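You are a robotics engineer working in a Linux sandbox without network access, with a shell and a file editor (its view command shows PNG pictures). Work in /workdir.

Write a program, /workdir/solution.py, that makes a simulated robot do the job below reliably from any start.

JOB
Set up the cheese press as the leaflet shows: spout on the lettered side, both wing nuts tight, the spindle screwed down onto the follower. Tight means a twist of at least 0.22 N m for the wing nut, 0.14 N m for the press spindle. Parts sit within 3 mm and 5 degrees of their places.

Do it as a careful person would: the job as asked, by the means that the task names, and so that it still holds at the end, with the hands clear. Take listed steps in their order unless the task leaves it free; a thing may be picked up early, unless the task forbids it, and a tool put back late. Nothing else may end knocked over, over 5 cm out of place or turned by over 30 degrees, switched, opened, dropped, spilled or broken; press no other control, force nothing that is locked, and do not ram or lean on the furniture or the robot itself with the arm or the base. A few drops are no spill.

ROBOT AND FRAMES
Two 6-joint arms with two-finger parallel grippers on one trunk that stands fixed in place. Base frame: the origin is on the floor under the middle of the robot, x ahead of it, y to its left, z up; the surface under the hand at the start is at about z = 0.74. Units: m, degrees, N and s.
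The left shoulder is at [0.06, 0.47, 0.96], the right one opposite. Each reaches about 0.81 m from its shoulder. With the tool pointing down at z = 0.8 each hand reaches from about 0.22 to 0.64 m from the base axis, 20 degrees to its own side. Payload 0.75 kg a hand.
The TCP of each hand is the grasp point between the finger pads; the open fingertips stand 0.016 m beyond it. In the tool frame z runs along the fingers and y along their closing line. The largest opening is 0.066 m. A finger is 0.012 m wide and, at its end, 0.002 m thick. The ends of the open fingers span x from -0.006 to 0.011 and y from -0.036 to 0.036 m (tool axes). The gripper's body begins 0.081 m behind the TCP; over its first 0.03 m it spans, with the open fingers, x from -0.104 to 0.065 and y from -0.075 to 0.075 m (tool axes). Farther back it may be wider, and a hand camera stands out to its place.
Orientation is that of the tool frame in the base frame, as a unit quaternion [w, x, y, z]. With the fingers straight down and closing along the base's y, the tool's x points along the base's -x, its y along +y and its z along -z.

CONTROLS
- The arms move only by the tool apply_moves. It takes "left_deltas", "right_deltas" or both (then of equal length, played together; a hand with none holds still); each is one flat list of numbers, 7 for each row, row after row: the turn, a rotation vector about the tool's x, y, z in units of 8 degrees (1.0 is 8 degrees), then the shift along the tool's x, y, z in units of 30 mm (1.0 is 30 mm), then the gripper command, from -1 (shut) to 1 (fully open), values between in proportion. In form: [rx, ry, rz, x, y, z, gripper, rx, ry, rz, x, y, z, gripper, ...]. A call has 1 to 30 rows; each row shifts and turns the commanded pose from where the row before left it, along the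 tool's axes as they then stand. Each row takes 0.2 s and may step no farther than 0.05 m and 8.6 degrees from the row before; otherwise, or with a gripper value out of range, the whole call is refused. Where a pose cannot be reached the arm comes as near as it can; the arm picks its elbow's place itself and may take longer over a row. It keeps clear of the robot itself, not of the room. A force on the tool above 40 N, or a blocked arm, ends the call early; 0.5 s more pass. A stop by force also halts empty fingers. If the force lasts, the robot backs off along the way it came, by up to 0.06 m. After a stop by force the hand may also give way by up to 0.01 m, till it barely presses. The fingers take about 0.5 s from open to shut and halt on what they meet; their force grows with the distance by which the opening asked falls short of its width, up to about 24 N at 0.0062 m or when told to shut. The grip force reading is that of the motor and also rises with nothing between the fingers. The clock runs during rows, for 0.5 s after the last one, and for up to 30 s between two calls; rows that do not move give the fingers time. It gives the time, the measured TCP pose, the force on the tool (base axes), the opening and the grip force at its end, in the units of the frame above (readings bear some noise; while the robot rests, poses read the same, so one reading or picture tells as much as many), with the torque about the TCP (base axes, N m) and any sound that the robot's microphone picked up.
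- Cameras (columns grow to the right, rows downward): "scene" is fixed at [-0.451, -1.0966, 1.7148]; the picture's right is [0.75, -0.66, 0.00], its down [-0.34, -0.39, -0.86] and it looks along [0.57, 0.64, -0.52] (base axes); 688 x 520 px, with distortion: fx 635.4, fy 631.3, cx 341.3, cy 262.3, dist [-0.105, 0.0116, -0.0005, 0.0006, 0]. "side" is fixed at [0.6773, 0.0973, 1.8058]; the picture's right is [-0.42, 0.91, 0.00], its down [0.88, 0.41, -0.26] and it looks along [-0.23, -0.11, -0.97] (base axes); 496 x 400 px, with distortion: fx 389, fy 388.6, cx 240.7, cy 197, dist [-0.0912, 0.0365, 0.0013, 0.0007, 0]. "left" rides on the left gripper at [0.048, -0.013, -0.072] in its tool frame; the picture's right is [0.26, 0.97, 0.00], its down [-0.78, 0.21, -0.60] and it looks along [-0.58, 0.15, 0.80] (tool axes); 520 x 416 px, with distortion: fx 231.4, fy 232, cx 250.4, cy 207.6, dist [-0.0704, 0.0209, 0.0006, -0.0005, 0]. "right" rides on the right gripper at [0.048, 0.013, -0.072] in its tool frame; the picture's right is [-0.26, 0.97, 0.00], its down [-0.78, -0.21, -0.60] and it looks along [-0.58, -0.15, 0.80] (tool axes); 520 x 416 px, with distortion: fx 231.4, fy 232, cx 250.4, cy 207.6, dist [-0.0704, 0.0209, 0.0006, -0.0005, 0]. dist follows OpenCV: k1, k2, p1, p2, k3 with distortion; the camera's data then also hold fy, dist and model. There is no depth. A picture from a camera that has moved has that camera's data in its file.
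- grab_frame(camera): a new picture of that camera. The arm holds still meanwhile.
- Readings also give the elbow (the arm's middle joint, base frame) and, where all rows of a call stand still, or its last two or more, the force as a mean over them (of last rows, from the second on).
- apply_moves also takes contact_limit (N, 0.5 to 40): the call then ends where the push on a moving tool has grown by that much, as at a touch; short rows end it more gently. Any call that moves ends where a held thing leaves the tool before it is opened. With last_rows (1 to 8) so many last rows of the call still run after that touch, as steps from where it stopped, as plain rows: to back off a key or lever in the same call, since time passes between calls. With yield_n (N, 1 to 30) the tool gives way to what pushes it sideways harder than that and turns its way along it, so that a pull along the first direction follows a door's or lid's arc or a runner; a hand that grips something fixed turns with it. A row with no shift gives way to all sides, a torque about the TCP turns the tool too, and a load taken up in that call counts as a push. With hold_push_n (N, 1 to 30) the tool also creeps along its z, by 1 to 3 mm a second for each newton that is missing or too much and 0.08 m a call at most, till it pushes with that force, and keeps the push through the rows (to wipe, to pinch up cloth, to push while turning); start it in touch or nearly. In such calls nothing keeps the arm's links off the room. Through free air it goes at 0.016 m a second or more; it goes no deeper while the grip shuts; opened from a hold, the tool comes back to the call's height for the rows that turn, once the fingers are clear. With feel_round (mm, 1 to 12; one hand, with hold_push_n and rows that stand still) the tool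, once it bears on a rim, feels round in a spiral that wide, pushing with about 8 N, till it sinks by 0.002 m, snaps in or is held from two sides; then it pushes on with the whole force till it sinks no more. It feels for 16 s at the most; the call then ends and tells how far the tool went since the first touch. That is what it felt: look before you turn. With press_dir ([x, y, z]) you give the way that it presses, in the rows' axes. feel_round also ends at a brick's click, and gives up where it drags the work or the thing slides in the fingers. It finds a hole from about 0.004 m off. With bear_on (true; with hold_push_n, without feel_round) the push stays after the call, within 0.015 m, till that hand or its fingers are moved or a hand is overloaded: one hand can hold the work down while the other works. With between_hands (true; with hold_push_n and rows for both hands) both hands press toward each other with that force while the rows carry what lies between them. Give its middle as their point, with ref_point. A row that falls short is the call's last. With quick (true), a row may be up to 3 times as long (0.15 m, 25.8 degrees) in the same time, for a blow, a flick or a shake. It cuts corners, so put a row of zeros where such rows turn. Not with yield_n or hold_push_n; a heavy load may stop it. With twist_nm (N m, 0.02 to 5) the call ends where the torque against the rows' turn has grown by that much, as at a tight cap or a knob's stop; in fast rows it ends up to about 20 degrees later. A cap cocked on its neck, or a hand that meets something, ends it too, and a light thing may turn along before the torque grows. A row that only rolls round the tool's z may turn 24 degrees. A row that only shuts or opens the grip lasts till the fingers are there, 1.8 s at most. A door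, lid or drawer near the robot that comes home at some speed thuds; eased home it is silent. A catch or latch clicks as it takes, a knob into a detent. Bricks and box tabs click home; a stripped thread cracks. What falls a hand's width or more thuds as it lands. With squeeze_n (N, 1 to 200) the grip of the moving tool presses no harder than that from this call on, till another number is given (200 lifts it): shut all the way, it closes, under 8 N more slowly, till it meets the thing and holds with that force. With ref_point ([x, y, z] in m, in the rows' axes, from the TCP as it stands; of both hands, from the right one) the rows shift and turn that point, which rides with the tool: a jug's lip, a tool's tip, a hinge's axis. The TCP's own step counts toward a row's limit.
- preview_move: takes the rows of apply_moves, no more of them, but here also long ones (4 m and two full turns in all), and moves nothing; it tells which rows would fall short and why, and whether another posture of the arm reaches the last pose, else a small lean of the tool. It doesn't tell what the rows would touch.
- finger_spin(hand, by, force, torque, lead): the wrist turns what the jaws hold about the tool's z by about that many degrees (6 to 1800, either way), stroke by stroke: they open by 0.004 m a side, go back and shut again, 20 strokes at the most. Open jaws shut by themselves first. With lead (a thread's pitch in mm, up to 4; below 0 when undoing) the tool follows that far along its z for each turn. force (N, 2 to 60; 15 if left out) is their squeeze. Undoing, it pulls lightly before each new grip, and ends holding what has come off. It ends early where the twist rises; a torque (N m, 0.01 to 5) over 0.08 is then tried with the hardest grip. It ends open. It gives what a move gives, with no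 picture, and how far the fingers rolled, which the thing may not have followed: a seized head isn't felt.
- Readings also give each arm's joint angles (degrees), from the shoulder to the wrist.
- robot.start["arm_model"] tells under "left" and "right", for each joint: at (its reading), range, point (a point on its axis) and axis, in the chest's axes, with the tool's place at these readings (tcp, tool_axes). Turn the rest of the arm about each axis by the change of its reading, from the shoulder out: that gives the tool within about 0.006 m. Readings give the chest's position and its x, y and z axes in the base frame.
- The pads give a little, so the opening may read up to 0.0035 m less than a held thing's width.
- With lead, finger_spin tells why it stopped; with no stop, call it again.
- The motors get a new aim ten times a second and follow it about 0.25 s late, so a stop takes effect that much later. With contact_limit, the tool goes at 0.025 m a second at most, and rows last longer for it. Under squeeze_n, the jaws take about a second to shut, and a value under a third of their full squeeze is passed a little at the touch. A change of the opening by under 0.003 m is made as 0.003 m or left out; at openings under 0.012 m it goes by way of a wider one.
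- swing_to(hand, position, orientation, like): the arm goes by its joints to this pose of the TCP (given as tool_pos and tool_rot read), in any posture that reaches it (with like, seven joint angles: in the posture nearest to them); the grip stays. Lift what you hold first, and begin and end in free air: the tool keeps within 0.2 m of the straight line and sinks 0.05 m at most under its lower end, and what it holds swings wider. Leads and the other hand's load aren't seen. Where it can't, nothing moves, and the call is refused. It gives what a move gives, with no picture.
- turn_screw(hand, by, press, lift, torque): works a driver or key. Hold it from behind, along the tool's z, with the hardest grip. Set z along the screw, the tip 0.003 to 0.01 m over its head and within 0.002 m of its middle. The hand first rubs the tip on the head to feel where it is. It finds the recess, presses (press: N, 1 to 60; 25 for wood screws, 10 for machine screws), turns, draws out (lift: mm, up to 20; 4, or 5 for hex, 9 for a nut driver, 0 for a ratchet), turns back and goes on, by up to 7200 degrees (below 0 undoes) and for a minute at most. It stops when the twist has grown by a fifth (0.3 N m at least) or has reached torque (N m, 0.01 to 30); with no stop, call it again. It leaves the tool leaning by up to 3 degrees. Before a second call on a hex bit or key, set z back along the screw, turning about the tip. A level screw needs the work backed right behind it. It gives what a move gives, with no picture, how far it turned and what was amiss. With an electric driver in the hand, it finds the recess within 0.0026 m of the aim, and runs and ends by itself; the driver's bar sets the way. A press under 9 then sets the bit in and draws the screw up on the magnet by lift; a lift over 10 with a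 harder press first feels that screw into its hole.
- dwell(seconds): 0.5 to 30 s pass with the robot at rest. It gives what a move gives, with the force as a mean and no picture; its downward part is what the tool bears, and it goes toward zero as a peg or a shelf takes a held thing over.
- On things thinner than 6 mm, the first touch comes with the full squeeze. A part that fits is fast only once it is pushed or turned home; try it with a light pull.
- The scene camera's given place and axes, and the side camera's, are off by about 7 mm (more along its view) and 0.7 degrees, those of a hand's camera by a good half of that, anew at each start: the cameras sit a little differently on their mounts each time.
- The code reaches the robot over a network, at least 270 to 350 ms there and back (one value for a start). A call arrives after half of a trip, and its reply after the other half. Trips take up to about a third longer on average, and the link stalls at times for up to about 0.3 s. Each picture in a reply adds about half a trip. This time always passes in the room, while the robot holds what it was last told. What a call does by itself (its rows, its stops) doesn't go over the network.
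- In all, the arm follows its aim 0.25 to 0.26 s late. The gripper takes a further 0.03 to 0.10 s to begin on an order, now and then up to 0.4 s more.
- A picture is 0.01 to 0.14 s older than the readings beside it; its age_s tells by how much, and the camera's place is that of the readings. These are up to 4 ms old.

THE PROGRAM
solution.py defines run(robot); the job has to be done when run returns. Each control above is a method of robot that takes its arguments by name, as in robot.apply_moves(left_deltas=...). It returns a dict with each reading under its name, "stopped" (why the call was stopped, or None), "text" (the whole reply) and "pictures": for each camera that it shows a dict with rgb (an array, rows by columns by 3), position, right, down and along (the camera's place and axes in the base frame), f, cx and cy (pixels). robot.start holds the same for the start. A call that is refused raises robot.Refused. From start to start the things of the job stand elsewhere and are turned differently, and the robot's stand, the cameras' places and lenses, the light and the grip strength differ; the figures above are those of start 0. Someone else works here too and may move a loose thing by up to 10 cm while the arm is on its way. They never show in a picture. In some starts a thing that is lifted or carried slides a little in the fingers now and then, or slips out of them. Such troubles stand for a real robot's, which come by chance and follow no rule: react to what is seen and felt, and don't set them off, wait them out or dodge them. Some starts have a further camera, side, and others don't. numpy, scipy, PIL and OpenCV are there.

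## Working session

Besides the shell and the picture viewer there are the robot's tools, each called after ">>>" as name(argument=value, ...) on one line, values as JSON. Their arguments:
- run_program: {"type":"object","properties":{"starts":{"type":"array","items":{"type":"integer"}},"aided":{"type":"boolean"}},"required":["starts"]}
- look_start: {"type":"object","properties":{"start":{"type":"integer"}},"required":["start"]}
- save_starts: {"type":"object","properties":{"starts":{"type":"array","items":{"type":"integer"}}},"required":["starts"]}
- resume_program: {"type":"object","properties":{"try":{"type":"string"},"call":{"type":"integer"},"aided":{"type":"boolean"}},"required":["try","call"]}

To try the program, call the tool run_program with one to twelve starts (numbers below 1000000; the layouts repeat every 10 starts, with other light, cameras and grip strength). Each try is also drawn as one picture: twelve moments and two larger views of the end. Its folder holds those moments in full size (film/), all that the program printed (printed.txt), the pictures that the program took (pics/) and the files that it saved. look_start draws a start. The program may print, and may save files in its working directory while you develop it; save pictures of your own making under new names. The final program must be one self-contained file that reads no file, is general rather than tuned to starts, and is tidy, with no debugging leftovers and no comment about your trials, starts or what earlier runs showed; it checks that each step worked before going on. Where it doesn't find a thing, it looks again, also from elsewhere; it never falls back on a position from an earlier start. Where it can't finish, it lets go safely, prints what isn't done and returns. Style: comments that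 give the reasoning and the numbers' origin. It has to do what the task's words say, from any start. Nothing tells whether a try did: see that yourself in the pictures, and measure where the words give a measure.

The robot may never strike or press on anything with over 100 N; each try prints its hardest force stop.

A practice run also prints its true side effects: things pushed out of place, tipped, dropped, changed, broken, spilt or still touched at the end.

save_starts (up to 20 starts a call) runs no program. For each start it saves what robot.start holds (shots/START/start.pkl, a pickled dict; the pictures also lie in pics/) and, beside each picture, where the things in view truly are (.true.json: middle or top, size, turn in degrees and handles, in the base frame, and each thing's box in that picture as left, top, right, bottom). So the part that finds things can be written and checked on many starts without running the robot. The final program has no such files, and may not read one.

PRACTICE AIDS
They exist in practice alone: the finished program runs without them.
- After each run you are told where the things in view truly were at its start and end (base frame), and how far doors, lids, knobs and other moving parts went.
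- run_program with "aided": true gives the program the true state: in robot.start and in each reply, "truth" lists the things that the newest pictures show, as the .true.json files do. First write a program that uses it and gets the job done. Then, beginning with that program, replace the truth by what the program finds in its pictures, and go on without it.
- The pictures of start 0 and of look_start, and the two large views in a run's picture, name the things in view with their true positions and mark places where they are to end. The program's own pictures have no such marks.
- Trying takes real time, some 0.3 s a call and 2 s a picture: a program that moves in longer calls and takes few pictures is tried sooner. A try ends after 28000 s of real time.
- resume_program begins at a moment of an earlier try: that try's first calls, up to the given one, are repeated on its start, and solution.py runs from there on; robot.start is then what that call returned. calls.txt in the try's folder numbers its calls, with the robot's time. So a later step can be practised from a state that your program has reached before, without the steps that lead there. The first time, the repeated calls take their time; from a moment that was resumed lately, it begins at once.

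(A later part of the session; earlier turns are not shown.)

```bash
cd /workdir; cat src/c_view.py src/d_hand.py
```

```text
# ---------------------------------------------------------------- pictures

# The best twist; what the picture alone says of it, in information form; how many edge points, and what part fit.
Fit = namedtuple('Fit', 'twist information pull points quality')
NO_FIT = Fit(np.zeros(6), np.zeros((6, 6)), np.zeros(6), 0, 0)
EDGE_WAYS = 8
BORDER = 64


class View:
    """One picture of a hand camera. Its pose is kept up to date by the filter."""

    def __init__(self, picture, camera):
        self.camera = camera
        self.image = cv2.GaussianBlur(picture['rgb'].astype(np.float32), (0, 0), 0.6)
        self.size = np.array(self.image.shape[1::-1])
        self.focal = np.array([picture['f'], picture.get('fy', picture['f'])])
        self.centre = np.array([picture['cx'], picture['cy']])
        self.distortion = np.array(picture.get('dist', np.zeros(5)), float)
        self.covered = np.zeros(self.image.shape[:2], bool)
        self.maps, self.fits = {}, {}

    @property
    def eye(self):
        return self.camera.pose[:3, 3]

    def project(self, points):
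        """Pixels of the points; those behind or far beside the camera come out beside the picture."""
        local = place(inv(self.camera.pose), points)
        x, y = np.moveaxis(np.clip(local[..., :2] / np.maximum(local[..., 2:], 1e-6), -2, 2), -1, 0)
        k1, k2, p1, p2, k3 = self.distortion
        r2 = x * x + y * y
        radial = 1 + r2 * (k1 + r2 * (k2 + r2 * k3))
        return self.centre + self.focal * np.stack([x * radial + 2 * p1 * x * y + p2 * (r2 + 2 * x * x),
                                                    y * radial + 2 * p2 * x * y + p1 * (r2 + 2 * y * y)], -1)

    def rays(self, pixels):
        plane = cv2.undistortPoints(((pixels - self.centre) / self.focal).reshape(-1, 1, 2), np.eye(3), self.distortion)
        return np.c_[plane[:, 0], np.ones(len(plane))] @ self.camera.pose[:3, :3].T

    def at_height(self, pixels, z):
        rays = self.rays(np.asarray(pixels, float))
        return self.eye + rays * (z - self.eye[2]) / np.minimum(rays[:, 2:], -1e-3)

    def cover(self, shape, pose):
        """Marks the pixels that show this shape (the fingers), so that its edges are not taken for a part's."""
        columns, rows = (np.arange(2, n, 4.0) for n in self.size)
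        far = self.eye + self.rays(np.stack(np.meshgrid(columns, rows), -1))
        hidden = shape.hides(place(inv(pose), far), place(inv(pose), self.eye), 0.0005)
        self.covered = cv2.resize(hidden.reshape(len(rows), -1).astype(np.float32), self.size) > 0.2

    def free(self, pixels):
        index = np.clip(pixels.round().astype(int), 0, self.size - 1)
        return ((pixels > 3) & (pixels < self.size - 4)).all(-1) & ~self.covered[index[..., 1], index[..., 0]]

    def sample(self, pixels, layer=None):
        flat = pixels.reshape(len(pixels), -1, 2).astype(np.float32)
        values = cv2.remap(self.image if layer is None else layer, flat, None, cv2.INTER_LINEAR,
                           borderMode=cv2.BORDER_REPLICATE)
        return values.reshape(pixels.shape[:-1] + values.shape[2:])

    def outline(self, shape, pose, blockers=()):
        """The shape's visible edge points in the room, their pixels and the edges' normals in the picture."""
        eye = place(inv(pose), self.eye)
        local, ways = shape.outline(eye)
        points = place(pose, shape.rounded(local, ways, eye))
        pixels = self.project(points)
        seen = np.flatnonzero(self.free(pixels))
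        seen = seen[~shape.hides(local[seen], eye)]
        for other, other_pose in blockers:
            seen = seen[~other.hides(place(inv(other_pose), points[seen]), place(inv(other_pose), self.eye), 0.0005)]
        along = self.project(points[seen] + 1e-4 * ways[seen] @ pose[:3, :3].T) - pixels[seen]
        along /= norm(along, axis=1, keepdims=True) + 1e-12
        return points[seen], pixels[seen], along[:, ::-1] * [1, -1]

    def flow(self, points, about):
        """How the points' pixels move with a twist about that point: (points, 2, 6)."""
        steps = np.stack([self.project(points + 1e-6 * axis) - self.project(points) for axis in (X, Y, Z)], -1) * 1e6
        return np.concatenate([steps, np.cross((points - about)[:, None], steps)], -1)

    def nearest_edges(self, pixels, normals, reach):
        """For each pixel the offset along its normal to the most likely edge, and that edge's contrast."""
        offsets = np.arange(-reach - 1, reach + 1.01, 0.5)
        track = pixels[:, None] + normals[:, None] * offsets[:, None]
        colours = sum(self.sample(track + k * normals[:, None, ::-1] * [1, -1]) for k in (-1, 0, 1)) / 3
        slope = norm(colours[:, 2:] - colours[:, :-2], axis=2)
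        before, here, after = slope[:, :-2], slope[:, 1:-1], slope[:, 2:]
        found = offsets[2:-2] + np.clip(0.25 * (before - after) / np.minimum(before - 2 * here + after, -1e-6), -1, 1)
        # Contrast counts against the brightness; the 25 keeps the grain of dark places from passing as edges.
        contrast = (here >= before) * (here > after) * here / (colours[:, 2:-2].mean(2) + 25)
        best = np.arange(len(pixels)), (np.minimum(contrast, 0.25) * np.exp(-(found / reach) ** 2)).argmax(1)
        return found[best], contrast[best]

    def edge_maps(self, level=0):
        """For each of some directions, how near every pixel is to such an edge (0 to 255), with a border.

        With each level the edges are spread twice as wide."""
        if level not in self.maps:
            if level:
                size = 2 ** level + 1
                maps = [cv2.blur(cv2.dilate(edge, np.ones((size - 2, size - 2))), (size, size)) for edge in self.edge_maps(level - 1)]
            else:
                gx, gy = (cv2.Sobel(self.image, -1, *order) / 8 for order in ((1, 0), (0, 1)))
                slopes = [norm(gx * float(np.cos(a)) + gy * float(np.sin(a)), axis=2) for a in np.arange(EDGE_WAYS) * np.pi / EDGE_WAYS]
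                edges = [10 * (slopes[k] - slopes[k - EDGE_WAYS // 2]) / (self.image.mean(2) + 25) for k in range(EDGE_WAYS)]
                maps = [self.bordered(cv2.GaussianBlur(np.clip(edge, 0, 1), (0, 0), 1.0), 0.15) for edge in edges]
            self.maps[level] = np.array(maps)
        return self.maps[level]

    def bordered(self, layer, unknown):
        return (255 * np.pad(np.where(self.covered, unknown, layer), BORDER, constant_values=unknown)).astype(np.uint8)

    def index(self, pixels):
        return np.clip(pixels.round().astype(int) + BORDER, 0, self.size + 2 * BORDER - 1)

    def colours(self):
        """Every pixel's colour against the green table's; where little of that shows, as this camera last saw it."""
        if 'colours' not in self.maps:
            red, green, blue = np.moveaxis(np.log(self.image + 8), -1, 0)
            colours = np.dstack([red - green, blue - green, green])
            pixels = self.project(np.mgrid[0.22:0.8:0.01, -0.6:0.6:0.01, TABLE:1].reshape(3, -1).T)
            table = colours[tuple(pixels[self.free(pixels)].round().astype(int).T[::-1])]
            table = table[(table[:, 0] < -0.07) & (table[:, 1] < 0)]
            if len(table) > 150 or not hasattr(self.camera, 'table'):
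                self.camera.table = np.median(table, 0)
            self.maps['colours'] = colours - self.camera.table
        return self.maps['colours']

    def edge_scores(self, pixels, normals, level=0):
        index = self.index(pixels)
        way = np.round(np.arctan2(normals[..., 1], normals[..., 0]) / np.pi * EDGE_WAYS).astype(int) % EDGE_WAYS
        return self.edge_maps(level)[way, index[..., 1], index[..., 0]].mean(-1) / 255

    def fit(self, shape, pose, covariance, blockers=()):
        """The twist of the shape that lays its edges on the picture's, given how uncertain the pose is."""
        root = np.linalg.cholesky(covariance + 1e-12 * np.eye(6))
        points, pixels, normals = self.outline(shape, pose, blockers)
        if len(points) < 12:
            return NO_FIT
        some = slice(0, None, len(points) // 150 + 1)
        pixels, normals, flow = pixels[some], normals[some], self.flow(points[some], pose[:3, 3]) @ root
        doubt = np.percentile(norm(np.einsum('ni,nij->nj', normals, flow), axis=1), 70)
        fits, draw = [], np.random.default_rng(0)
        while len(fits) < (4 if doubt > 1 else 1) and all(fit.quality < 0.9 for _, fit in fits):
            # Where the edges may be pixels away, draw likely twists and home in on those that score best.
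            best, width = np.zeros((1, 6)), 1.3 * (doubt > 1)
            while width * doubt > 0.4:
                tries = np.vstack([best, best[draw.integers(len(best), size=900)] + width * draw.normal(size=(900, 6))])
                level = int(np.clip(np.log2(width * doubt) - len(fits) % 2 - 0.5, 0, 3))
                scores = self.edge_scores(pixels + np.moveaxis(flow @ tries.T, -1, 0), normals, level)
                best, width = tries[np.argsort(0.004 * (tries ** 2).sum(1) - scores)[:12]], 0.6 * width
            units, fit = self.refine(shape, pose, root, best[0], blockers)
            fits.append((fit.quality - 0.004 * units @ units, fit))
        return max(fits, key=lambda scored: scored[0])[1]

    def refine(self, shape, pose, root, units, blockers):
        """Gauss-Newton with ever shorter searches, in units of the prior's spread.

        Neighbouring points share their errors, so all together count as no more than 20 measurements of 0.5 px."""
        for reach in (4, 3, 3, 2, 2):
            points, pixels, normals = self.outline(shape, nudged(pose, root @ units), blockers)
            if len(points) < 12:
                return units, NO_FIT
            rows = np.einsum('ni,nij->nj', normals, self.flow(points, pose[:3, 3] + (root @ units)[:3]))
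            offsets, contrast = self.nearest_edges(pixels, normals, reach)
            weights = np.clip(contrast / 0.1, 0, 1) * (contrast > 0.03) / (1 + (offsets / (0.3 * reach)) ** 2) ** 2
            weights *= min(1, 20 / (weights.sum() + 1e-9)) / 0.5 ** 2
            information = rows.T @ (rows * weights[:, None])
            pull = information @ root @ units + rows.T @ (weights * offsets)
            units = np.linalg.solve(np.eye(6) + root.T @ information @ root, root.T @ pull)
        return units, Fit(root @ units, information, pull, len(points), np.mean((abs(offsets) < 1) & (contrast > 0.03)))


# ------------------------------------------------------------------ filter

class Thing:
    """Something with a pose in its parent's frame. Its errors are a twist in the parent's axes."""
    unknowns, lost = 6, False

    def __init__(self, name, shape=None, parent=None, local=np.eye(4)):
        self.name, self.shape, self.parent, self.local = name, shape, parent, local

    @property
    def pose(self):
        return self.parent.pose @ self.local if self.parent else self.local

    def effect(self, about):
        """The twist about that point of the room which each of the unknowns causes."""
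        axes = self.parent.pose[:3, :3] if self.parent else np.eye(3)
        return np.block([[axes, cross_matrix(self.pose[:3, 3] - about) @ axes], [np.zeros((3, 3)), axes]])

    def correct(self, step):
        self.local = nudged(self.local, step)


class Linkage(Thing):
    """An arm's true tool pose. Each joint is off its reading by an offset, a sag and a play that gravity takes up."""
    unknowns = 18
    # In degrees, and degrees for each N m: the sizes that the robot's description and calibration pictures give.
    SPREAD = np.array([1, 1, 1, 2.5, 2.5, 2.5, 0, 0.06, 0.1, 0.6, 0.6, 0.6, 0, 0, 0, 0.12, 0.12, 0.12])

    def __init__(self, side):
        super().__init__(side + ' arm')
        self.side, self.errors = side, np.zeros(18)

    def basis(self, angles):
        torques = gravity_torques(self.side, angles)
        return np.hstack([np.eye(6), np.diag(torques), np.diag(np.tanh(torques / 0.05))])

    def set(self, angles):
        self.angles, self.terms = angles, self.basis(angles)
        self.correct(0)

    def effect(self, about):
        return np.radians(np.hstack([np.cross(self.axes, about - self.pivots), self.axes]).T) @ self.terms

    def correct(self, step):
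        self.errors = self.errors + step
        self.axes, self.pivots, self.local = chain(self.side, self.angles + self.terms @ self.errors)


class Filter:
    """One Kalman filter for both arms' errors, the cameras' mounts and all parts' poses."""

    def __init__(self):
        self.slots, self.covariance = {}, np.zeros((0, 0))

    def put(self, thing, deviations):
        """Takes the thing in, or forgets how it was measured; it is now known this well."""
        if thing not in self.slots:
            self.slots[thing] = slice(len(self.covariance), len(self.covariance) + thing.unknowns)
            self.covariance = np.pad(self.covariance, (0, thing.unknowns))
        self.fade(thing, 0, deviations)
        return thing

    def fade(self, thing, keep, deviations):
        slot = self.slots[thing]
        self.covariance[slot] *= keep
        self.covariance[:, slot] *= keep
        self.covariance[slot, slot] += np.diag(np.square(deviations))

    def effect(self, thing, about):
        matrix = np.zeros((6, len(self.covariance)))
        while thing:
            matrix[:, self.slots[thing]] = thing.effect(about)
            thing = thing.parent
        return matrix

    def relative(self, thing, other):
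        """How the unknowns move the thing against the other, and the covariance of that twist."""
        about = thing.pose[:3, 3]
        matrix = self.effect(thing, about) - self.effect(other, about)
        return matrix, matrix @ self.covariance @ matrix.T

    def learn(self, thing, other, fit):
        """Takes in a fit of the thing against the other."""
        matrix, covariance = self.relative(thing, other)
        shared = self.covariance @ matrix.T
        gain = shared @ inv(np.eye(6) + fit.information @ covariance)
        self.covariance -= gain @ fit.information @ shared.T
        self.covariance = (self.covariance + self.covariance.T) / 2
        for each, slot in self.slots.items():
            each.correct(gain[slot] @ fit.pull)


# ------------------------------------------------------------------- hands

# What the joint errors do not explain: it changes over about 25 degrees of joint travel.
HAND_SLACK = spread([0.7, 0.7, 0.9], [0.25, 0.25, 0.15])
MOUNT_SLACK = spread(3, 0.4)
FULL_GAP = 0.066
# A command never runs farther ahead of a joint than this (degrees); the motors are at their limit by then.
MOST_TRAIL = 2.5
# Degrees that each joint gives for each N m, from the readings while the hand pushes on something fixed.
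GIVE = np.array([0.75, 0.2, 0.24, 0.74, 1.5, 5.5])


def camera_pose(picture):
    pose = shift(picture['position'])
    pose[:3, :3] = Rotation.from_matrix(np.array([picture[axis] for axis in ('right', 'down', 'along')]).T).as_matrix()
    return pose


class Hand(Thing):
    """One arm with its gripper and camera. Poses are true ones; angles are as the motors read them."""

    def __init__(self, robot, belief, side):
        super().__init__(side, GRIPPER, belief.put(Linkage(side), Linkage.SPREAD))
        self.robot, self.belief, self.side = robot, belief, side
        belief.put(self, HAND_SLACK)
        self.parent.set(self.read_angles(robot.start))
        self.take(robot.start)
        self.mount = inv(self.read_pose(robot.start)) @ camera_pose(robot.start['pictures'][side])
        self.camera = belief.put(Thing(side + ' camera', None, self, self.mount), MOUNT_SLACK)
        self.command, self.opening = self.angles - self.friction(self.angles)[0], self.gap
        self.held = self.grasp = None

    @property
    def angles(self):
        return self.parent.angles

    def read_pose(self, reply):
        pose = shift(reply[self.side + '_tool_pos'])
        pose[:3, :3] = Rotation.from_quat(np.roll(reply[self.side + '_tool_rot'], -1)).as_matrix()
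        return pose

    def read_angles(self, reply):
        """From the tool's pose, which is read more finely than the joints are."""
        coarse = np.delete(reply[self.side + '_joint angles'], 2) * JOINT_SIGN[self.side]
        fine = joint_angles(self.side, self.read_pose(reply))
        return fine if fine is not None and abs(fine - coarse).max() < 3 else coarse

    def take(self, reply):
        self.moved_to(self.read_angles(reply))
        self.gap = reply[self.side + '_finger_gap']
        self.force, self.torque = (np.array(reply[self.side + key]) for key in ('_wrist_force', '_ft_torque'))

    def moved_to(self, angles):
        travel = abs(angles - self.angles).max()
        keep = np.exp(-travel / 25 - 0.04 * min(travel, 1))
        self.local = nudged(np.eye(4), keep * twist_between(np.eye(4), self.local))
        self.belief.fade(self, keep, np.sqrt(1 - keep ** 2) * HAND_SLACK)
        self.parent.set(angles)

    def picture(self, picture=None):
        """A new view. The joints creep, so the arm's pose is taken from the picture's own data."""
        picture = picture or self.robot.grab_frame(camera=self.side)['pictures'][self.side]
        angles = joint_angles(self.side, camera_pose(picture) @ inv(self.mount))
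        if angles is not None and abs(angles - self.angles).max() < 5:
            self.moved_to(angles)
        view = View(picture, self.camera)
        view.hand, view.angles = self, self.angles
        if self.gap > 0.055 and not self.held:
            self.sight_fingers(view)
        view.cover(fingers_shape(round(self.gap, 3)), self.pose)
        return view

    def sight_fingers(self, view):
        """The open fingers tell where on the gripper the camera sits."""
        covariance = self.belief.relative(self, self.camera)[1]
        if covariance[:3, :3].trace() > 0.0005 ** 2:
            fit = view.fit(finger_edges(self.gap), self.pose, covariance)
            if fit.quality > 0.6:
                self.belief.learn(self, self.camera, fit)

    def aim(self, pose):
        """The motor angles that bring the tool truly to the pose, or None."""
        angles = joint_angles(self.side, pose @ inv(self.local))
        if angles is None or (angles < JOINT_LOW).any() or (angles > JOINT_HIGH).any():
            return None
        return angles - self.parent.basis(angles) @ self.parent.errors

    def friction(self, angles):
        """A joint rests within a band round its command: the band's middle and half width, in degrees."""
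        torques = gravity_torques(self.side, angles)
        return (np.array([0, 0.45, 0.45, 0, 0, 0]) + np.array([0, 0.07, 0, 2, 0.5, 0]) * torques,
                np.array([0.12, 0.35, 0.42, 0.27, 0.27, 0.22]) + np.array([0, 0.055, 0, 0, 0, 0]) * abs(torques))

    def send(self, commands, openings=(), **options):
        """Commands these motor angles one after the other. Returns why the robot stopped early, or None."""
        rows, last = [], chain(self.side, self.command)[2]
        for command, opening in itertools.zip_longest(commands, openings, fillvalue=self.opening):
            pose = chain(self.side, command)[2]
            step = twist_between(np.eye(4), inv(last) @ pose).round(9)
            rows.append([*np.degrees(step[3:]) / 8, *step[:3] / 0.03, 2 * opening / FULL_GAP - 1])
            last = pose
        for first in range(0, len(rows), 30):
            deltas = np.clip(rows[first:first + 30], -9, [9] * 6 + [1]).ravel().tolist()
            self.reply = self.robot.apply_moves(**{self.side + '_deltas': deltas}, **options)
            self.take(self.reply)
            stopped = self.reply['stopped']
            self.command = self.angles - self.friction(self.angles)[0] if stopped else commands[first:first + 30][-1]
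            if self.held and self.gap < self.grasp.width / 2:
                self.held.lost = True
                raise Trouble(f'the {self.held.name} slipped out of the fingers')
            if stopped:
                return stopped
        return None

    def follow(self, path, touching=False, **options):
        """Moves through these motor angles, leading each joint by the friction that it has to overcome.

        In free air the command ends in the middle of the friction band, where the joints do not creep."""
        middle, half = self.friction(self.angles)
        start = last = self.angles
        trail, commands = np.clip(start - self.command - middle, -MOST_TRAIL, MOST_TRAIL), []
        for angles in path:
            middle, half = self.friction(angles)
            way = np.sign(angles - last)
            due = np.clip(abs(angles - last) / 0.06 - 0.3, 0, 1) * (-way * trail < half)
            trail = trail + due * (-way * half - trail)
            commands.append(angles - middle - trail)
            last = angles
        commands += [commands[-1]] * 2 + [last - middle] * (not touching)
        stopped = self.send(subdivided([self.command] + commands, self.side), **options)
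        if not stopped and not touching:
            # Only changes of the command matter, so loads and model errors are dropped from the reckoning here.
            trail = np.where(abs(self.angles - start) > 2, 0, self.angles - self.command - middle)
            self.command = self.angles - middle - np.clip(trail, -half, half)
        return stopped

    def line(self, goal, step=0.012):
        """Motor angles along the straight way to the pose."""
        start = self.pose
        twist = twist_between(start, goal)
        count = int(max(norm(twist[:3]) / step, np.degrees(norm(twist[3:])) / 4)) + 1
        path = [self.aim(nudged(start, twist * k / count)) for k in range(1, count + 1)]
        if path[-1] is None:
            raise Trouble(f'the {self.side} hand does not reach {goal[:3, 3].round(3)}')
        return [angles for angles in path if angles is not None]

    def move(self, goal, step=0.012, **options):
        return self.follow(self.line(goal, step), **options)

    def settle(self, goal, within=0.001, point=np.zeros(3), tries=6):
        """Corrects until that point of the tool is so near its goal; the joints stick and slip by about 1 mm."""
        for _ in range(tries):
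            error = twist_between(self.pose @ shift(point), goal @ shift(point))
            if norm(error[:3]) < within and np.degrees(norm(error[3:])) < max(0.8, 500 * within):
                return True
            if self.move(goal):
                break
        return False

    def sinking(self):
        """The degrees by which the joints turn while the tool sinks by 2 mm."""
        return self.line(raised(self.pose, -0.002))[-1] - self.line(self.pose)[-1]

    def dab(self, goal, ways, rise=0.01, press=0.002):
        """Rises to so far over the pose and comes down to so far under it, with the joints arriving in these ways
        (1 or -1). Where the tool lands then repeats to about 0.4 mm, so a miss can be allowed for."""
        heights = np.arange(rise, -press - 0.001, -0.002)
        path = np.array([self.line(raised(goal, height), 1)[-1] for height in heights])
        # 0.3 degrees take every joint through its play; that is made up in the first third of the way down.
        path -= 0.3 * ways * np.clip(1 - 3 * (rise - heights) / (rise + press), 0, 1)[:, None]
        lifted = self.line(raised(self.pose, max(0, goal[2, 3] + rise - self.pose[2, 3])), 0.004)
        return self.follow([*lifted, path[0], *path], touching=True)

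    def levers(self):
        """The torque on each joint for each N that pushes the tool up."""
        axes, pivots, tool = chain(self.side, self.angles)
        return np.cross(axes, tool[:3, 3] - pivots)[:, 2]

    def loaded(self, angles, force):
        """The command with which the arm sinks to these angles against that force, without wandering sideways."""
        middle, half = self.friction(angles)
        return angles - middle + np.clip(self.sinking() / 0.06, -1, 1) * half - GIVE * self.levers() * force

    def press(self, goal, most, slack=0.0):
        """Pushes straight down to the pose with up to so many N and returns the height that is left.

        Within the slack of the goal, a stall is taken for the end."""
        stiffness = 1 / np.radians(GIVE @ self.levers() ** 2)
        force, drift = 0, np.zeros(3)
        for _ in range(80):
            height = self.pose[2, 3] - goal[2, 3]
            # A step that is not followed adds 6 N.
            step = min(6 / stiffness, height + slack + 0.001)
            angles = self.line(shift(-drift) @ raised(goal, height - step))[-1]
            stopped = self.send(np.linspace(self.command, self.loaded(angles, force), 4)[1:])
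            error = (self.pose - goal)[:3, 3]
            missed = step - (height - error[2])
            force, drift = max(0, force + 0.7 * stiffness * missed), np.clip(drift + 0.5 * error, -0.006, 0.006) * [1, 1, 0]
            say('  press', (error * 1000).round(1), round(force, 1), self.force, self.gap)
            if stopped or force > most or error[2] < -slack + 0.0005 or error[2] < slack and missed > 0.8 * step:
                break
        return error[2]

    def relax(self):
        """Takes back what the command has run ahead of the arm while it touched something."""
        self.send(subdivided([self.command, self.angles - self.friction(self.angles)[0]], self.side))

    def grip(self, opening, squeeze=200):
        self.opening = min(opening, FULL_GAP)
        return self.send([self.command], squeeze_n=squeeze)

    def rolled(self, start, end, step=24):
        """Commands that roll the wrist from so many degrees beyond its present command to so many."""
        count = int(np.ceil(abs(end - start) / step - 1e-6))
        return [self.command + angle * np.eye(6)[5] for angle in np.linspace(start, end, count + 1)[1:]]

    def stroke(self, degrees, opening, **options):
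        """Lets go, rolls back by so much, grips again and rolls forward to where the wrist was."""
        back = self.rolled(0, -degrees)
        # The wrist is two rows late; a row that only works the fingers lasts till they are there.
        return self.send([self.command, *back, *back[-1:] * 2, *self.rolled(-degrees, 0)],
                         [opening] * (len(back) + 2), **options)


def subdivided(path, side):
    """The path after its first point, with points put in so that no row exceeds 35 mm or 7.5 degrees."""
    result = []
    for start, end in zip(path, path[1:]):
        twist = twist_between(chain(side, start)[2], chain(side, end)[2])
        count = int(max(norm(twist[:3]) / 0.035, np.degrees(norm(twist[3:])) / 7.5, abs(end - start).max() / 12)) + 1
        result += list(np.linspace(start, end, count + 1)[1:])
    return result
```

```bash
cd /workdir; cat src/e_find.py src/f_scene.py
```

```text
# ---------------------------------------------------------- finding things

def grid(*axes):
    return np.array(list(itertools.product(*axes)))


def round_about(radius, *heights):
    return np.array([place(turn(Z, angle), np.array([radius, 0, z])) for z in heights for angle in range(0, 360, 40)])


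# Colours are log(red / green), log(blue / green) and log(green), each less the table's, which takes out the light
# and the camera's cast: their measured mean and spread. Then points that show in that colour, the part of the edges
# that fits at the least when the pose is right, the ways in which the thing can lie (turns about x and about its own
# axis), and by how many degrees it may be off these. Large things come first, since they calibrate the arms.
Looks = namedtuple('Looks', 'colour spread core quality rests tumble', defaults=([(0, 0)], 0))
LOOKS = {
    'base': Looks((0.35, -0.1, 0.27), (0.06, 0.07, 0.25),
                  grid(np.linspace(-0.11, 0.11, 6), (-0.07, -0.02, 0.02, 0.07), [BASE_TOP]), 0.78),
    'board': Looks((0.36, -0.09, -0.25), (0.07, 0.08, 0.35),
                   grid(np.linspace(-0.1, 0.1, 6), (-0.08, -0.02, 0.02, 0.08), [BOARD_TOP]), 0.68),
    'leaflet': Looks((0.29, 0.08, 0.55), (0.08, 0.1, 0.3),
                     np.array([(x, 0.506 * z, z) for x in np.linspace(-0.2, 0.2, 7) for z in (0.006, 0.085, 0.16)]), 0.6),
    'mold': Looks((0.22, 0.05, 0.22), (0.08, 0.12, 0.35), round_about(0.043, 0.01, 0.045, 0.08), 0.72),
    'tray': Looks((0.19, 0.15, 0.28), (0.06, 0.07, 0.3),
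                  np.vstack([round_about(0.052, 0.01), round_about(0.03, 0.003),
                             grid(both(0.005), (-0.075, -0.088, -0.1), [0.008])]), 0.6),
    'crossbar': Looks((0.59, -0.25, -0.12), (0.08, 0.09, 0.3), grid(np.linspace(-0.11, 0.11, 8), both(0.011), [0.015]), 0.8),
    'follower': Looks((0.57, -0.19, -0.3), (0.08, 0.11, 0.3),
                      np.vstack([round_about(0.038, 0.006), round_about(0.013, 0.04)]), 0.72),
    'tube': Looks((0.27, 0, -0.4), (0.12, 0.15, 0.5), grid([0], [0], np.linspace(0.01, 0.115, 8)), 0.8),
    'washer': Looks((-0.22, 0.58, -0.3), (0.16, 0.18, 0.35), round_about(0.009, 0.003), 0.7),
    'nut': Looks((0.39, -0.85, -0.1), (0.13, 0.28, 0.6),
                 np.array([(sign * x, 0, z) for sign in SIGNS
                           for x, z in ((0.004, 0.004), (0.004, 0.011), (0.012, 0.011), (0.018, 0.012), (0.018, 0.018))]),
                 0.68, [(0, 0), *itertools.product((90, 126), (-17, 0, 17))], 8),
    'spindle': Looks((0.2, 0.2, -1), (0.14, 0.14, 0.45), round_about(0.015, 0.064), 0.66, [(90, 0), (73, 0), (180, 0)], 2)}
PAIRS = 'tube', 'washer', 'nut'
# The middle of the part of the table that the arms reach, and its half widths.
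FIELD = (0.53, -0.03), (0.36, 0.68)


@functools.lru_cache(None)
def template(shape, bearing, height):
    """48 of the edge points that show from this direction (in steps of 15 degrees), and a point beside each."""
    eye = shape.middle + place(turn(Z, 15 * bearing) @ turn(Y, -15 * height), 0.3 * X)
    points, ways = shape.outline(eye)
    seen = np.flatnonzero(~shape.hides(points, eye))
    some = seen[np.linspace(0, len(seen) - 1, 48).astype(int)]
    return np.array([points[some], points[some] + 1e-4 * ways[some]])


def placed(poses, points):
    """The points, or a set of points for each, under each of many poses."""
    return points @ poses[:, :3, :3].swapaxes(1, 2) + poses[:, None, :3, 3]


# A thing found: how convincing it is, the view, and its pose in the camera's frame.
Sighting = namedtuple('Sighting', 'merit view local')


class Search:
    """Looks for one kind of thing in one picture: colours suggest poses, edges and colours together pick the best."""

    def __init__(self, view, kind, known, chance):
        self.view, self.kind, self.known, self.chance = view, kind, known, chance
        self.shape, self.looks = SHAPES[kind], LOOKS[kind]
        self.plates = [thing for thing in known if thing.name in PLATES and self.shape.radius < 0.07]
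        self.likeness = np.exp(-(((view.colours() - self.looks.colour) / self.looks.spread) ** 2).sum(2) / 3)
        self.bordered = view.bordered(self.likeness, 0.3)

    def middles(self, poses):
        return placed(poses, self.shape.middle[None])[:, 0]

    def settled(self, poses):
        """The poses lowered onto the table, or onto the base, the board or a stand on it where they are over one."""
        floor = np.full(len(poses), TABLE)
        for plate in self.plates:
            over = place(inv(plate.pose), self.middles(poses))[:, :2]
            floor[(abs(over) < PLATES[plate.name][0]).all(1)] = TABLE + PLATES[plate.name][1]
            if (plate.name, self.kind) == ('board', 'washer'):
                floor[norm(over[:, None] - STANDS, axis=2).min(1) < 0.016] = TABLE + STAND_TOP
        poses[:, 2, 3] = floor - ((poses[:, 2, :3] @ self.shape.skin[::3].T).min(1) if self.looks.tumble else 0)
        return poses

    def suggestions(self, count=4000):
        """Poses that put some point of the core on some pixel of the right colour, over the table."""
        pixels = grid(*[np.arange(1, size, 2) for size in self.view.size])
        weights = cv2.erode(self.likeness * ~self.view.covered, np.ones((2, 2)))[pixels[:, 1], pixels[:, 0]] ** 3
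        spots = self.view.at_height(pixels, TABLE + self.shape.middle[2])
        weights = weights * (abs(spots[:, :2] - FIELD[0]) < FIELD[1]).all(1) + 1e-12
        pixels = pixels[self.chance.choice(len(pixels), count, p=weights / weights.sum())]
        rests = np.array(self.looks.rests)[self.chance.integers(len(self.looks.rests), size=count)]
        poses = np.tile(np.eye(4), (count, 1, 1))
        poses[:, :3, :3] = Rotation.from_euler('ZXZ', np.c_[self.chance.uniform(0, 360, count), rests], True).as_matrix()
        core = self.looks.core[self.chance.integers(len(self.looks.core), size=(count, 1))]
        for _ in range(3):
            points = placed(self.settled(poses), core)[:, 0]
            poses[:, :3, 3] += self.view.at_height(pixels, points[:, 2:]) - points
        return self.settled(poses[(abs(poses[:, :2, 3] - FIELD[0]) < FIELD[1]).all(1)])

    def colour_scores(self, poses):
        index = self.view.index(self.view.project(placed(poses, self.looks.core)))
        return self.bordered[index[..., 1], index[..., 0]].mean(1) / 255

    def scores(self, poses, level=0):
        x, y, z = (np.einsum('nij,ni->nj', poses[:, :3, :3], self.view.eye - poses[:, :3, 3]) - self.shape.middle).T
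        steps = (np.degrees([np.arctan2(y, x), np.arctan2(z, np.hypot(x, y))]) / 15).round().astype(int).T
        points = np.array([template(self.shape, *step) for step in steps.tolist()])
        pixels, beside = (self.view.project(placed(poses, points[:, k])) for k in (0, 1))
        return self.view.edge_scores(pixels, (beside - pixels)[..., ::-1] * [1, -1], level) + 0.7 * self.colour_scores(poses)

    def improved(self, poses):
        """Scatters copies round the best poses, ever more closely; returns the best score and pose."""
        pixel = norm(self.view.eye - poses[0, :3, 3]) / self.view.focal[0]
        for width, level in ((5, 2), (4, 2), (3, 1), (2, 1), (1.3, 0), (0.8, 0)):
            copies = poses[self.chance.integers(len(poses), size=200)]
            middles = self.middles(copies)
            turns = self.chance.normal(size=(200, 3)) * [self.looks.tumble / 20, self.looks.tumble / 20, 1]
            turns *= min(0.3, width * pixel / self.shape.radius)
            copies[:, :3, :3] = Rotation.from_rotvec(turns).as_matrix() @ copies[:, :3, :3]
            copies[:, :3, 3] += middles - self.middles(copies) + self.chance.normal(0, 0.7 * width * pixel, (200, 3))
            poses = np.vstack([poses, self.settled(copies)])
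            scores = self.scores(poses, level)
            poses = poses[np.argsort(-scores)[:8]]
        return scores.max(), poses[0]

    def vacant(self, pose, least):
        middle = place(pose, self.shape.middle)
        return all(norm(middle - place(thing.pose, thing.shape.middle)) > 0.016
                   and clearance(self.shape, pose, thing.shape, thing.pose, 0) > least
                   for thing in self.known if thing not in self.plates)

    def candidates(self):
        """The best poses from a few different places and turns, best first."""
        poses, results = self.suggestions(), []
        colours = self.colour_scores(poses)
        poses = poses[np.argsort(-colours)[:min(1500, (colours > 0.35).sum())]]
        poses = poses[np.argsort(-self.scores(poses, 2))] if len(poses) else poses
        while len(poses) and len(results) < 5:
            apart = norm(placed(poses, self.looks.core) - place(poses[0], self.looks.core), axis=2).mean(1) / self.shape.radius
            away = norm(self.middles(poses) - self.middles(poses[:1]), axis=1) / self.shape.radius
            if self.vacant(poses[0], -0.012):
                results.append(self.improved(poses[apart < 0.3][:8]))
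                poses = poses[(apart > 0.3) & ((away > 0.5) | (len(results) < 3))]
            else:
                poses = poses[away > 0.3]
        return [pose for _, pose in sorted(results, key=lambda result: -result[0]) if self.vacant(pose, -0.006)]

    def sightings(self, slack):
        """The candidates whose edges truly fit, given so much slack; whole, near and clear ones count most."""
        found, blockers = [], [(thing.shape, thing.pose) for thing in self.known]
        for pose in self.candidates()[:3]:
            eye = place(inv(pose), self.view.eye)
            if norm(eye) < 0.48 + self.shape.radius:
                fit = self.view.fit(self.shape, pose, np.diag(slack ** 2), blockers)
                pose = nudged(pose, fit.twist)
                shown = fit.points / np.sum(~self.shape.hides(self.shape.outline(eye)[0], eye))
                if fit.quality > self.looks.quality and shown > 0.45:
                    merit = fit.quality + self.scores(pose[None])[0] + 0.3 * shown - norm(eye)
                    found.append(Sighting(merit, self.view, inv(self.view.camera.pose) @ pose))
        return found


# ---------------------------------------------------------------- planning

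def strain(side, tool):
    """Near 0 for a pose that the arm takes with ease, 1 at a joint's limit, infinite beyond."""
    angles = joint_angles(side, tool)
    margins = -1 if angles is None else np.minimum(angles - JOINT_LOW, JOINT_HIGH - angles)
    return np.exp(-margins / 15).sum() if np.min(margins) > 3 else np.inf


def cheapest(options):
    """Of (rough cost, function for the rest of the cost, result), the result that costs least, or None."""
    least, best = np.inf, None
    for rough, rest, result in sorted(options, key=lambda option: option[0]):
        if rough >= least:
            break
        cost = rough + rest()
        if cost < least:
            least, best = cost, result
    return best


def rest_angles(side):
    """Drawn in and high, beside the work."""
    return joint_angles(side, shift(SHOULDER[side] + [0.24, 0, 0.1]) @ pointing(0, 0))


class Planner:
    """Knows what stands where, and finds free poses and ways for the hands."""

    def __init__(self, robot):
        self.robot, self.belief, self.things, self.tips = robot, Filter(), [], []
        self.hands = self.left, self.right = [Hand(robot, self.belief, side) for side in ('left', 'right')]
        self.chance = np.random.default_rng(0)

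    def other(self, hand):
        return self.right if hand is self.left else self.left

    def obstacles(self, hand, ignore=(), other_hand=True):
        other = self.other(hand)
        return ([(thing.shape, thing.pose) for thing in self.things if thing is not hand.held and thing not in ignore]
                + [(ROOM, np.eye(4))] + [(GRIPPER, other.pose), (fingers_shape(round(other.gap, 3)), other.pose)] * other_hand)

    def room_at(self, hand, angles, obstacles, gap=None, load=None, table=True):
        """The least clearance of gripper, forearm, fingers and load (a shape and its pose in the tool frame).

        The gripper's size is known less well than the fingers' is, so 8 mm are taken off its clearance."""
        _, pivots, tool = chain(hand.side, angles + hand.parent.terms @ hand.parent.errors)
        parts = [(GRIPPER, tool, 0.008), (fingers_shape(round(hand.gap if gap is None else gap, 3)), tool, 0)]
        if load:
            parts.append((load[0], tool @ load[1], 0))
        forearm = np.linspace(pivots[2], pivots[3], 12)
        least = min(place(pose, shape.skin)[:, 2].min() - TABLE for shape, pose, _ in parts[:3 if table else 1])
        for other, other_pose in obstacles:
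            least = min(least, other.distance(place(inv(other_pose), forearm)) - 0.045,
                        *[clearance(shape, pose, other, other_pose) - doubt for shape, pose, doubt in parts])
        return least

    def way_to(self, hand, goal):
        """A free way in joint space: straight if it can be, else by one or two points that lie higher."""
        obstacles, start = self.obstacles(hand), hand.angles
        load = hand.held and (hand.held.shape, hand.held.local)
        room = functools.partial(self.room_at, hand, obstacles=obstacles, load=load)
        ends = [(chain(hand.side, angles)[2][:3, 3], room(angles)) for angles in (start, goal)]

        def free(angles):
            # 2 cm cover what the arm cuts off its corners; near the ends there is only what the ends have.
            here = chain(hand.side, angles)[2][:3, 3]
            return room(angles) > min(0.02, *[0.7 * least - 0.002 + 0.1 * norm(here - point) for point, least in ends])

        def higher(angles, height):
            tool = shift(0, 0, height) @ chain(hand.side, angles)[2]
            for inwards in np.arange(0, 0.3, 0.02):
                result = hand.aim(shift(inwards * (SHOULDER[hand.side] - tool[:3, 3]) * [1, 1, 0]) @ tool)
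                if result is not None:
                    return result
            return angles

        plain = [[], *[[higher((start + goal) / 2, h)] for h in (0.05, 0.12)],
                 *[[higher(start, a), higher(goal, b)] for a, b in itertools.product((0.04, 0.1, 0.2), repeat=2)]]
        chancy = ([np.clip(higher(end, self.chance.uniform(0, 0.25)) + self.chance.normal(0, [12, 10, 12, 10, 10, 20]),
                           JOINT_LOW, JOINT_HIGH) for end in (start, goal)] for _ in range(150))
        for stops in itertools.chain(plain, chancy):
            path = subdivided([start, *stops, goal], hand.side)
            if all(map(free, stops + path[2::3] + path[1::3] + path[::3])):
                return path
        return None

    def travel(self, hand, goal):
        """Goes to a pose, or to motor angles, round whatever stands between."""
        angles = hand.aim(goal) if goal.ndim == 2 else goal
        path = None if angles is None else self.way_to(hand, angles)
        if path is None:
            raise Trouble(f'no free way for the {hand.side} hand')
        # Shorter first and last steps, so that neither the arm nor its load is jerked.
        path = [(2 * hand.angles + path[0]) / 3, *path[:-1], (2 * path[-1] + [hand.angles, *path][-2]) / 3, path[-1]]
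        stopped = hand.follow(path)
        if stopped:
            raise Trouble(f'the {hand.side} hand was stopped on its way: {stopped}')
```

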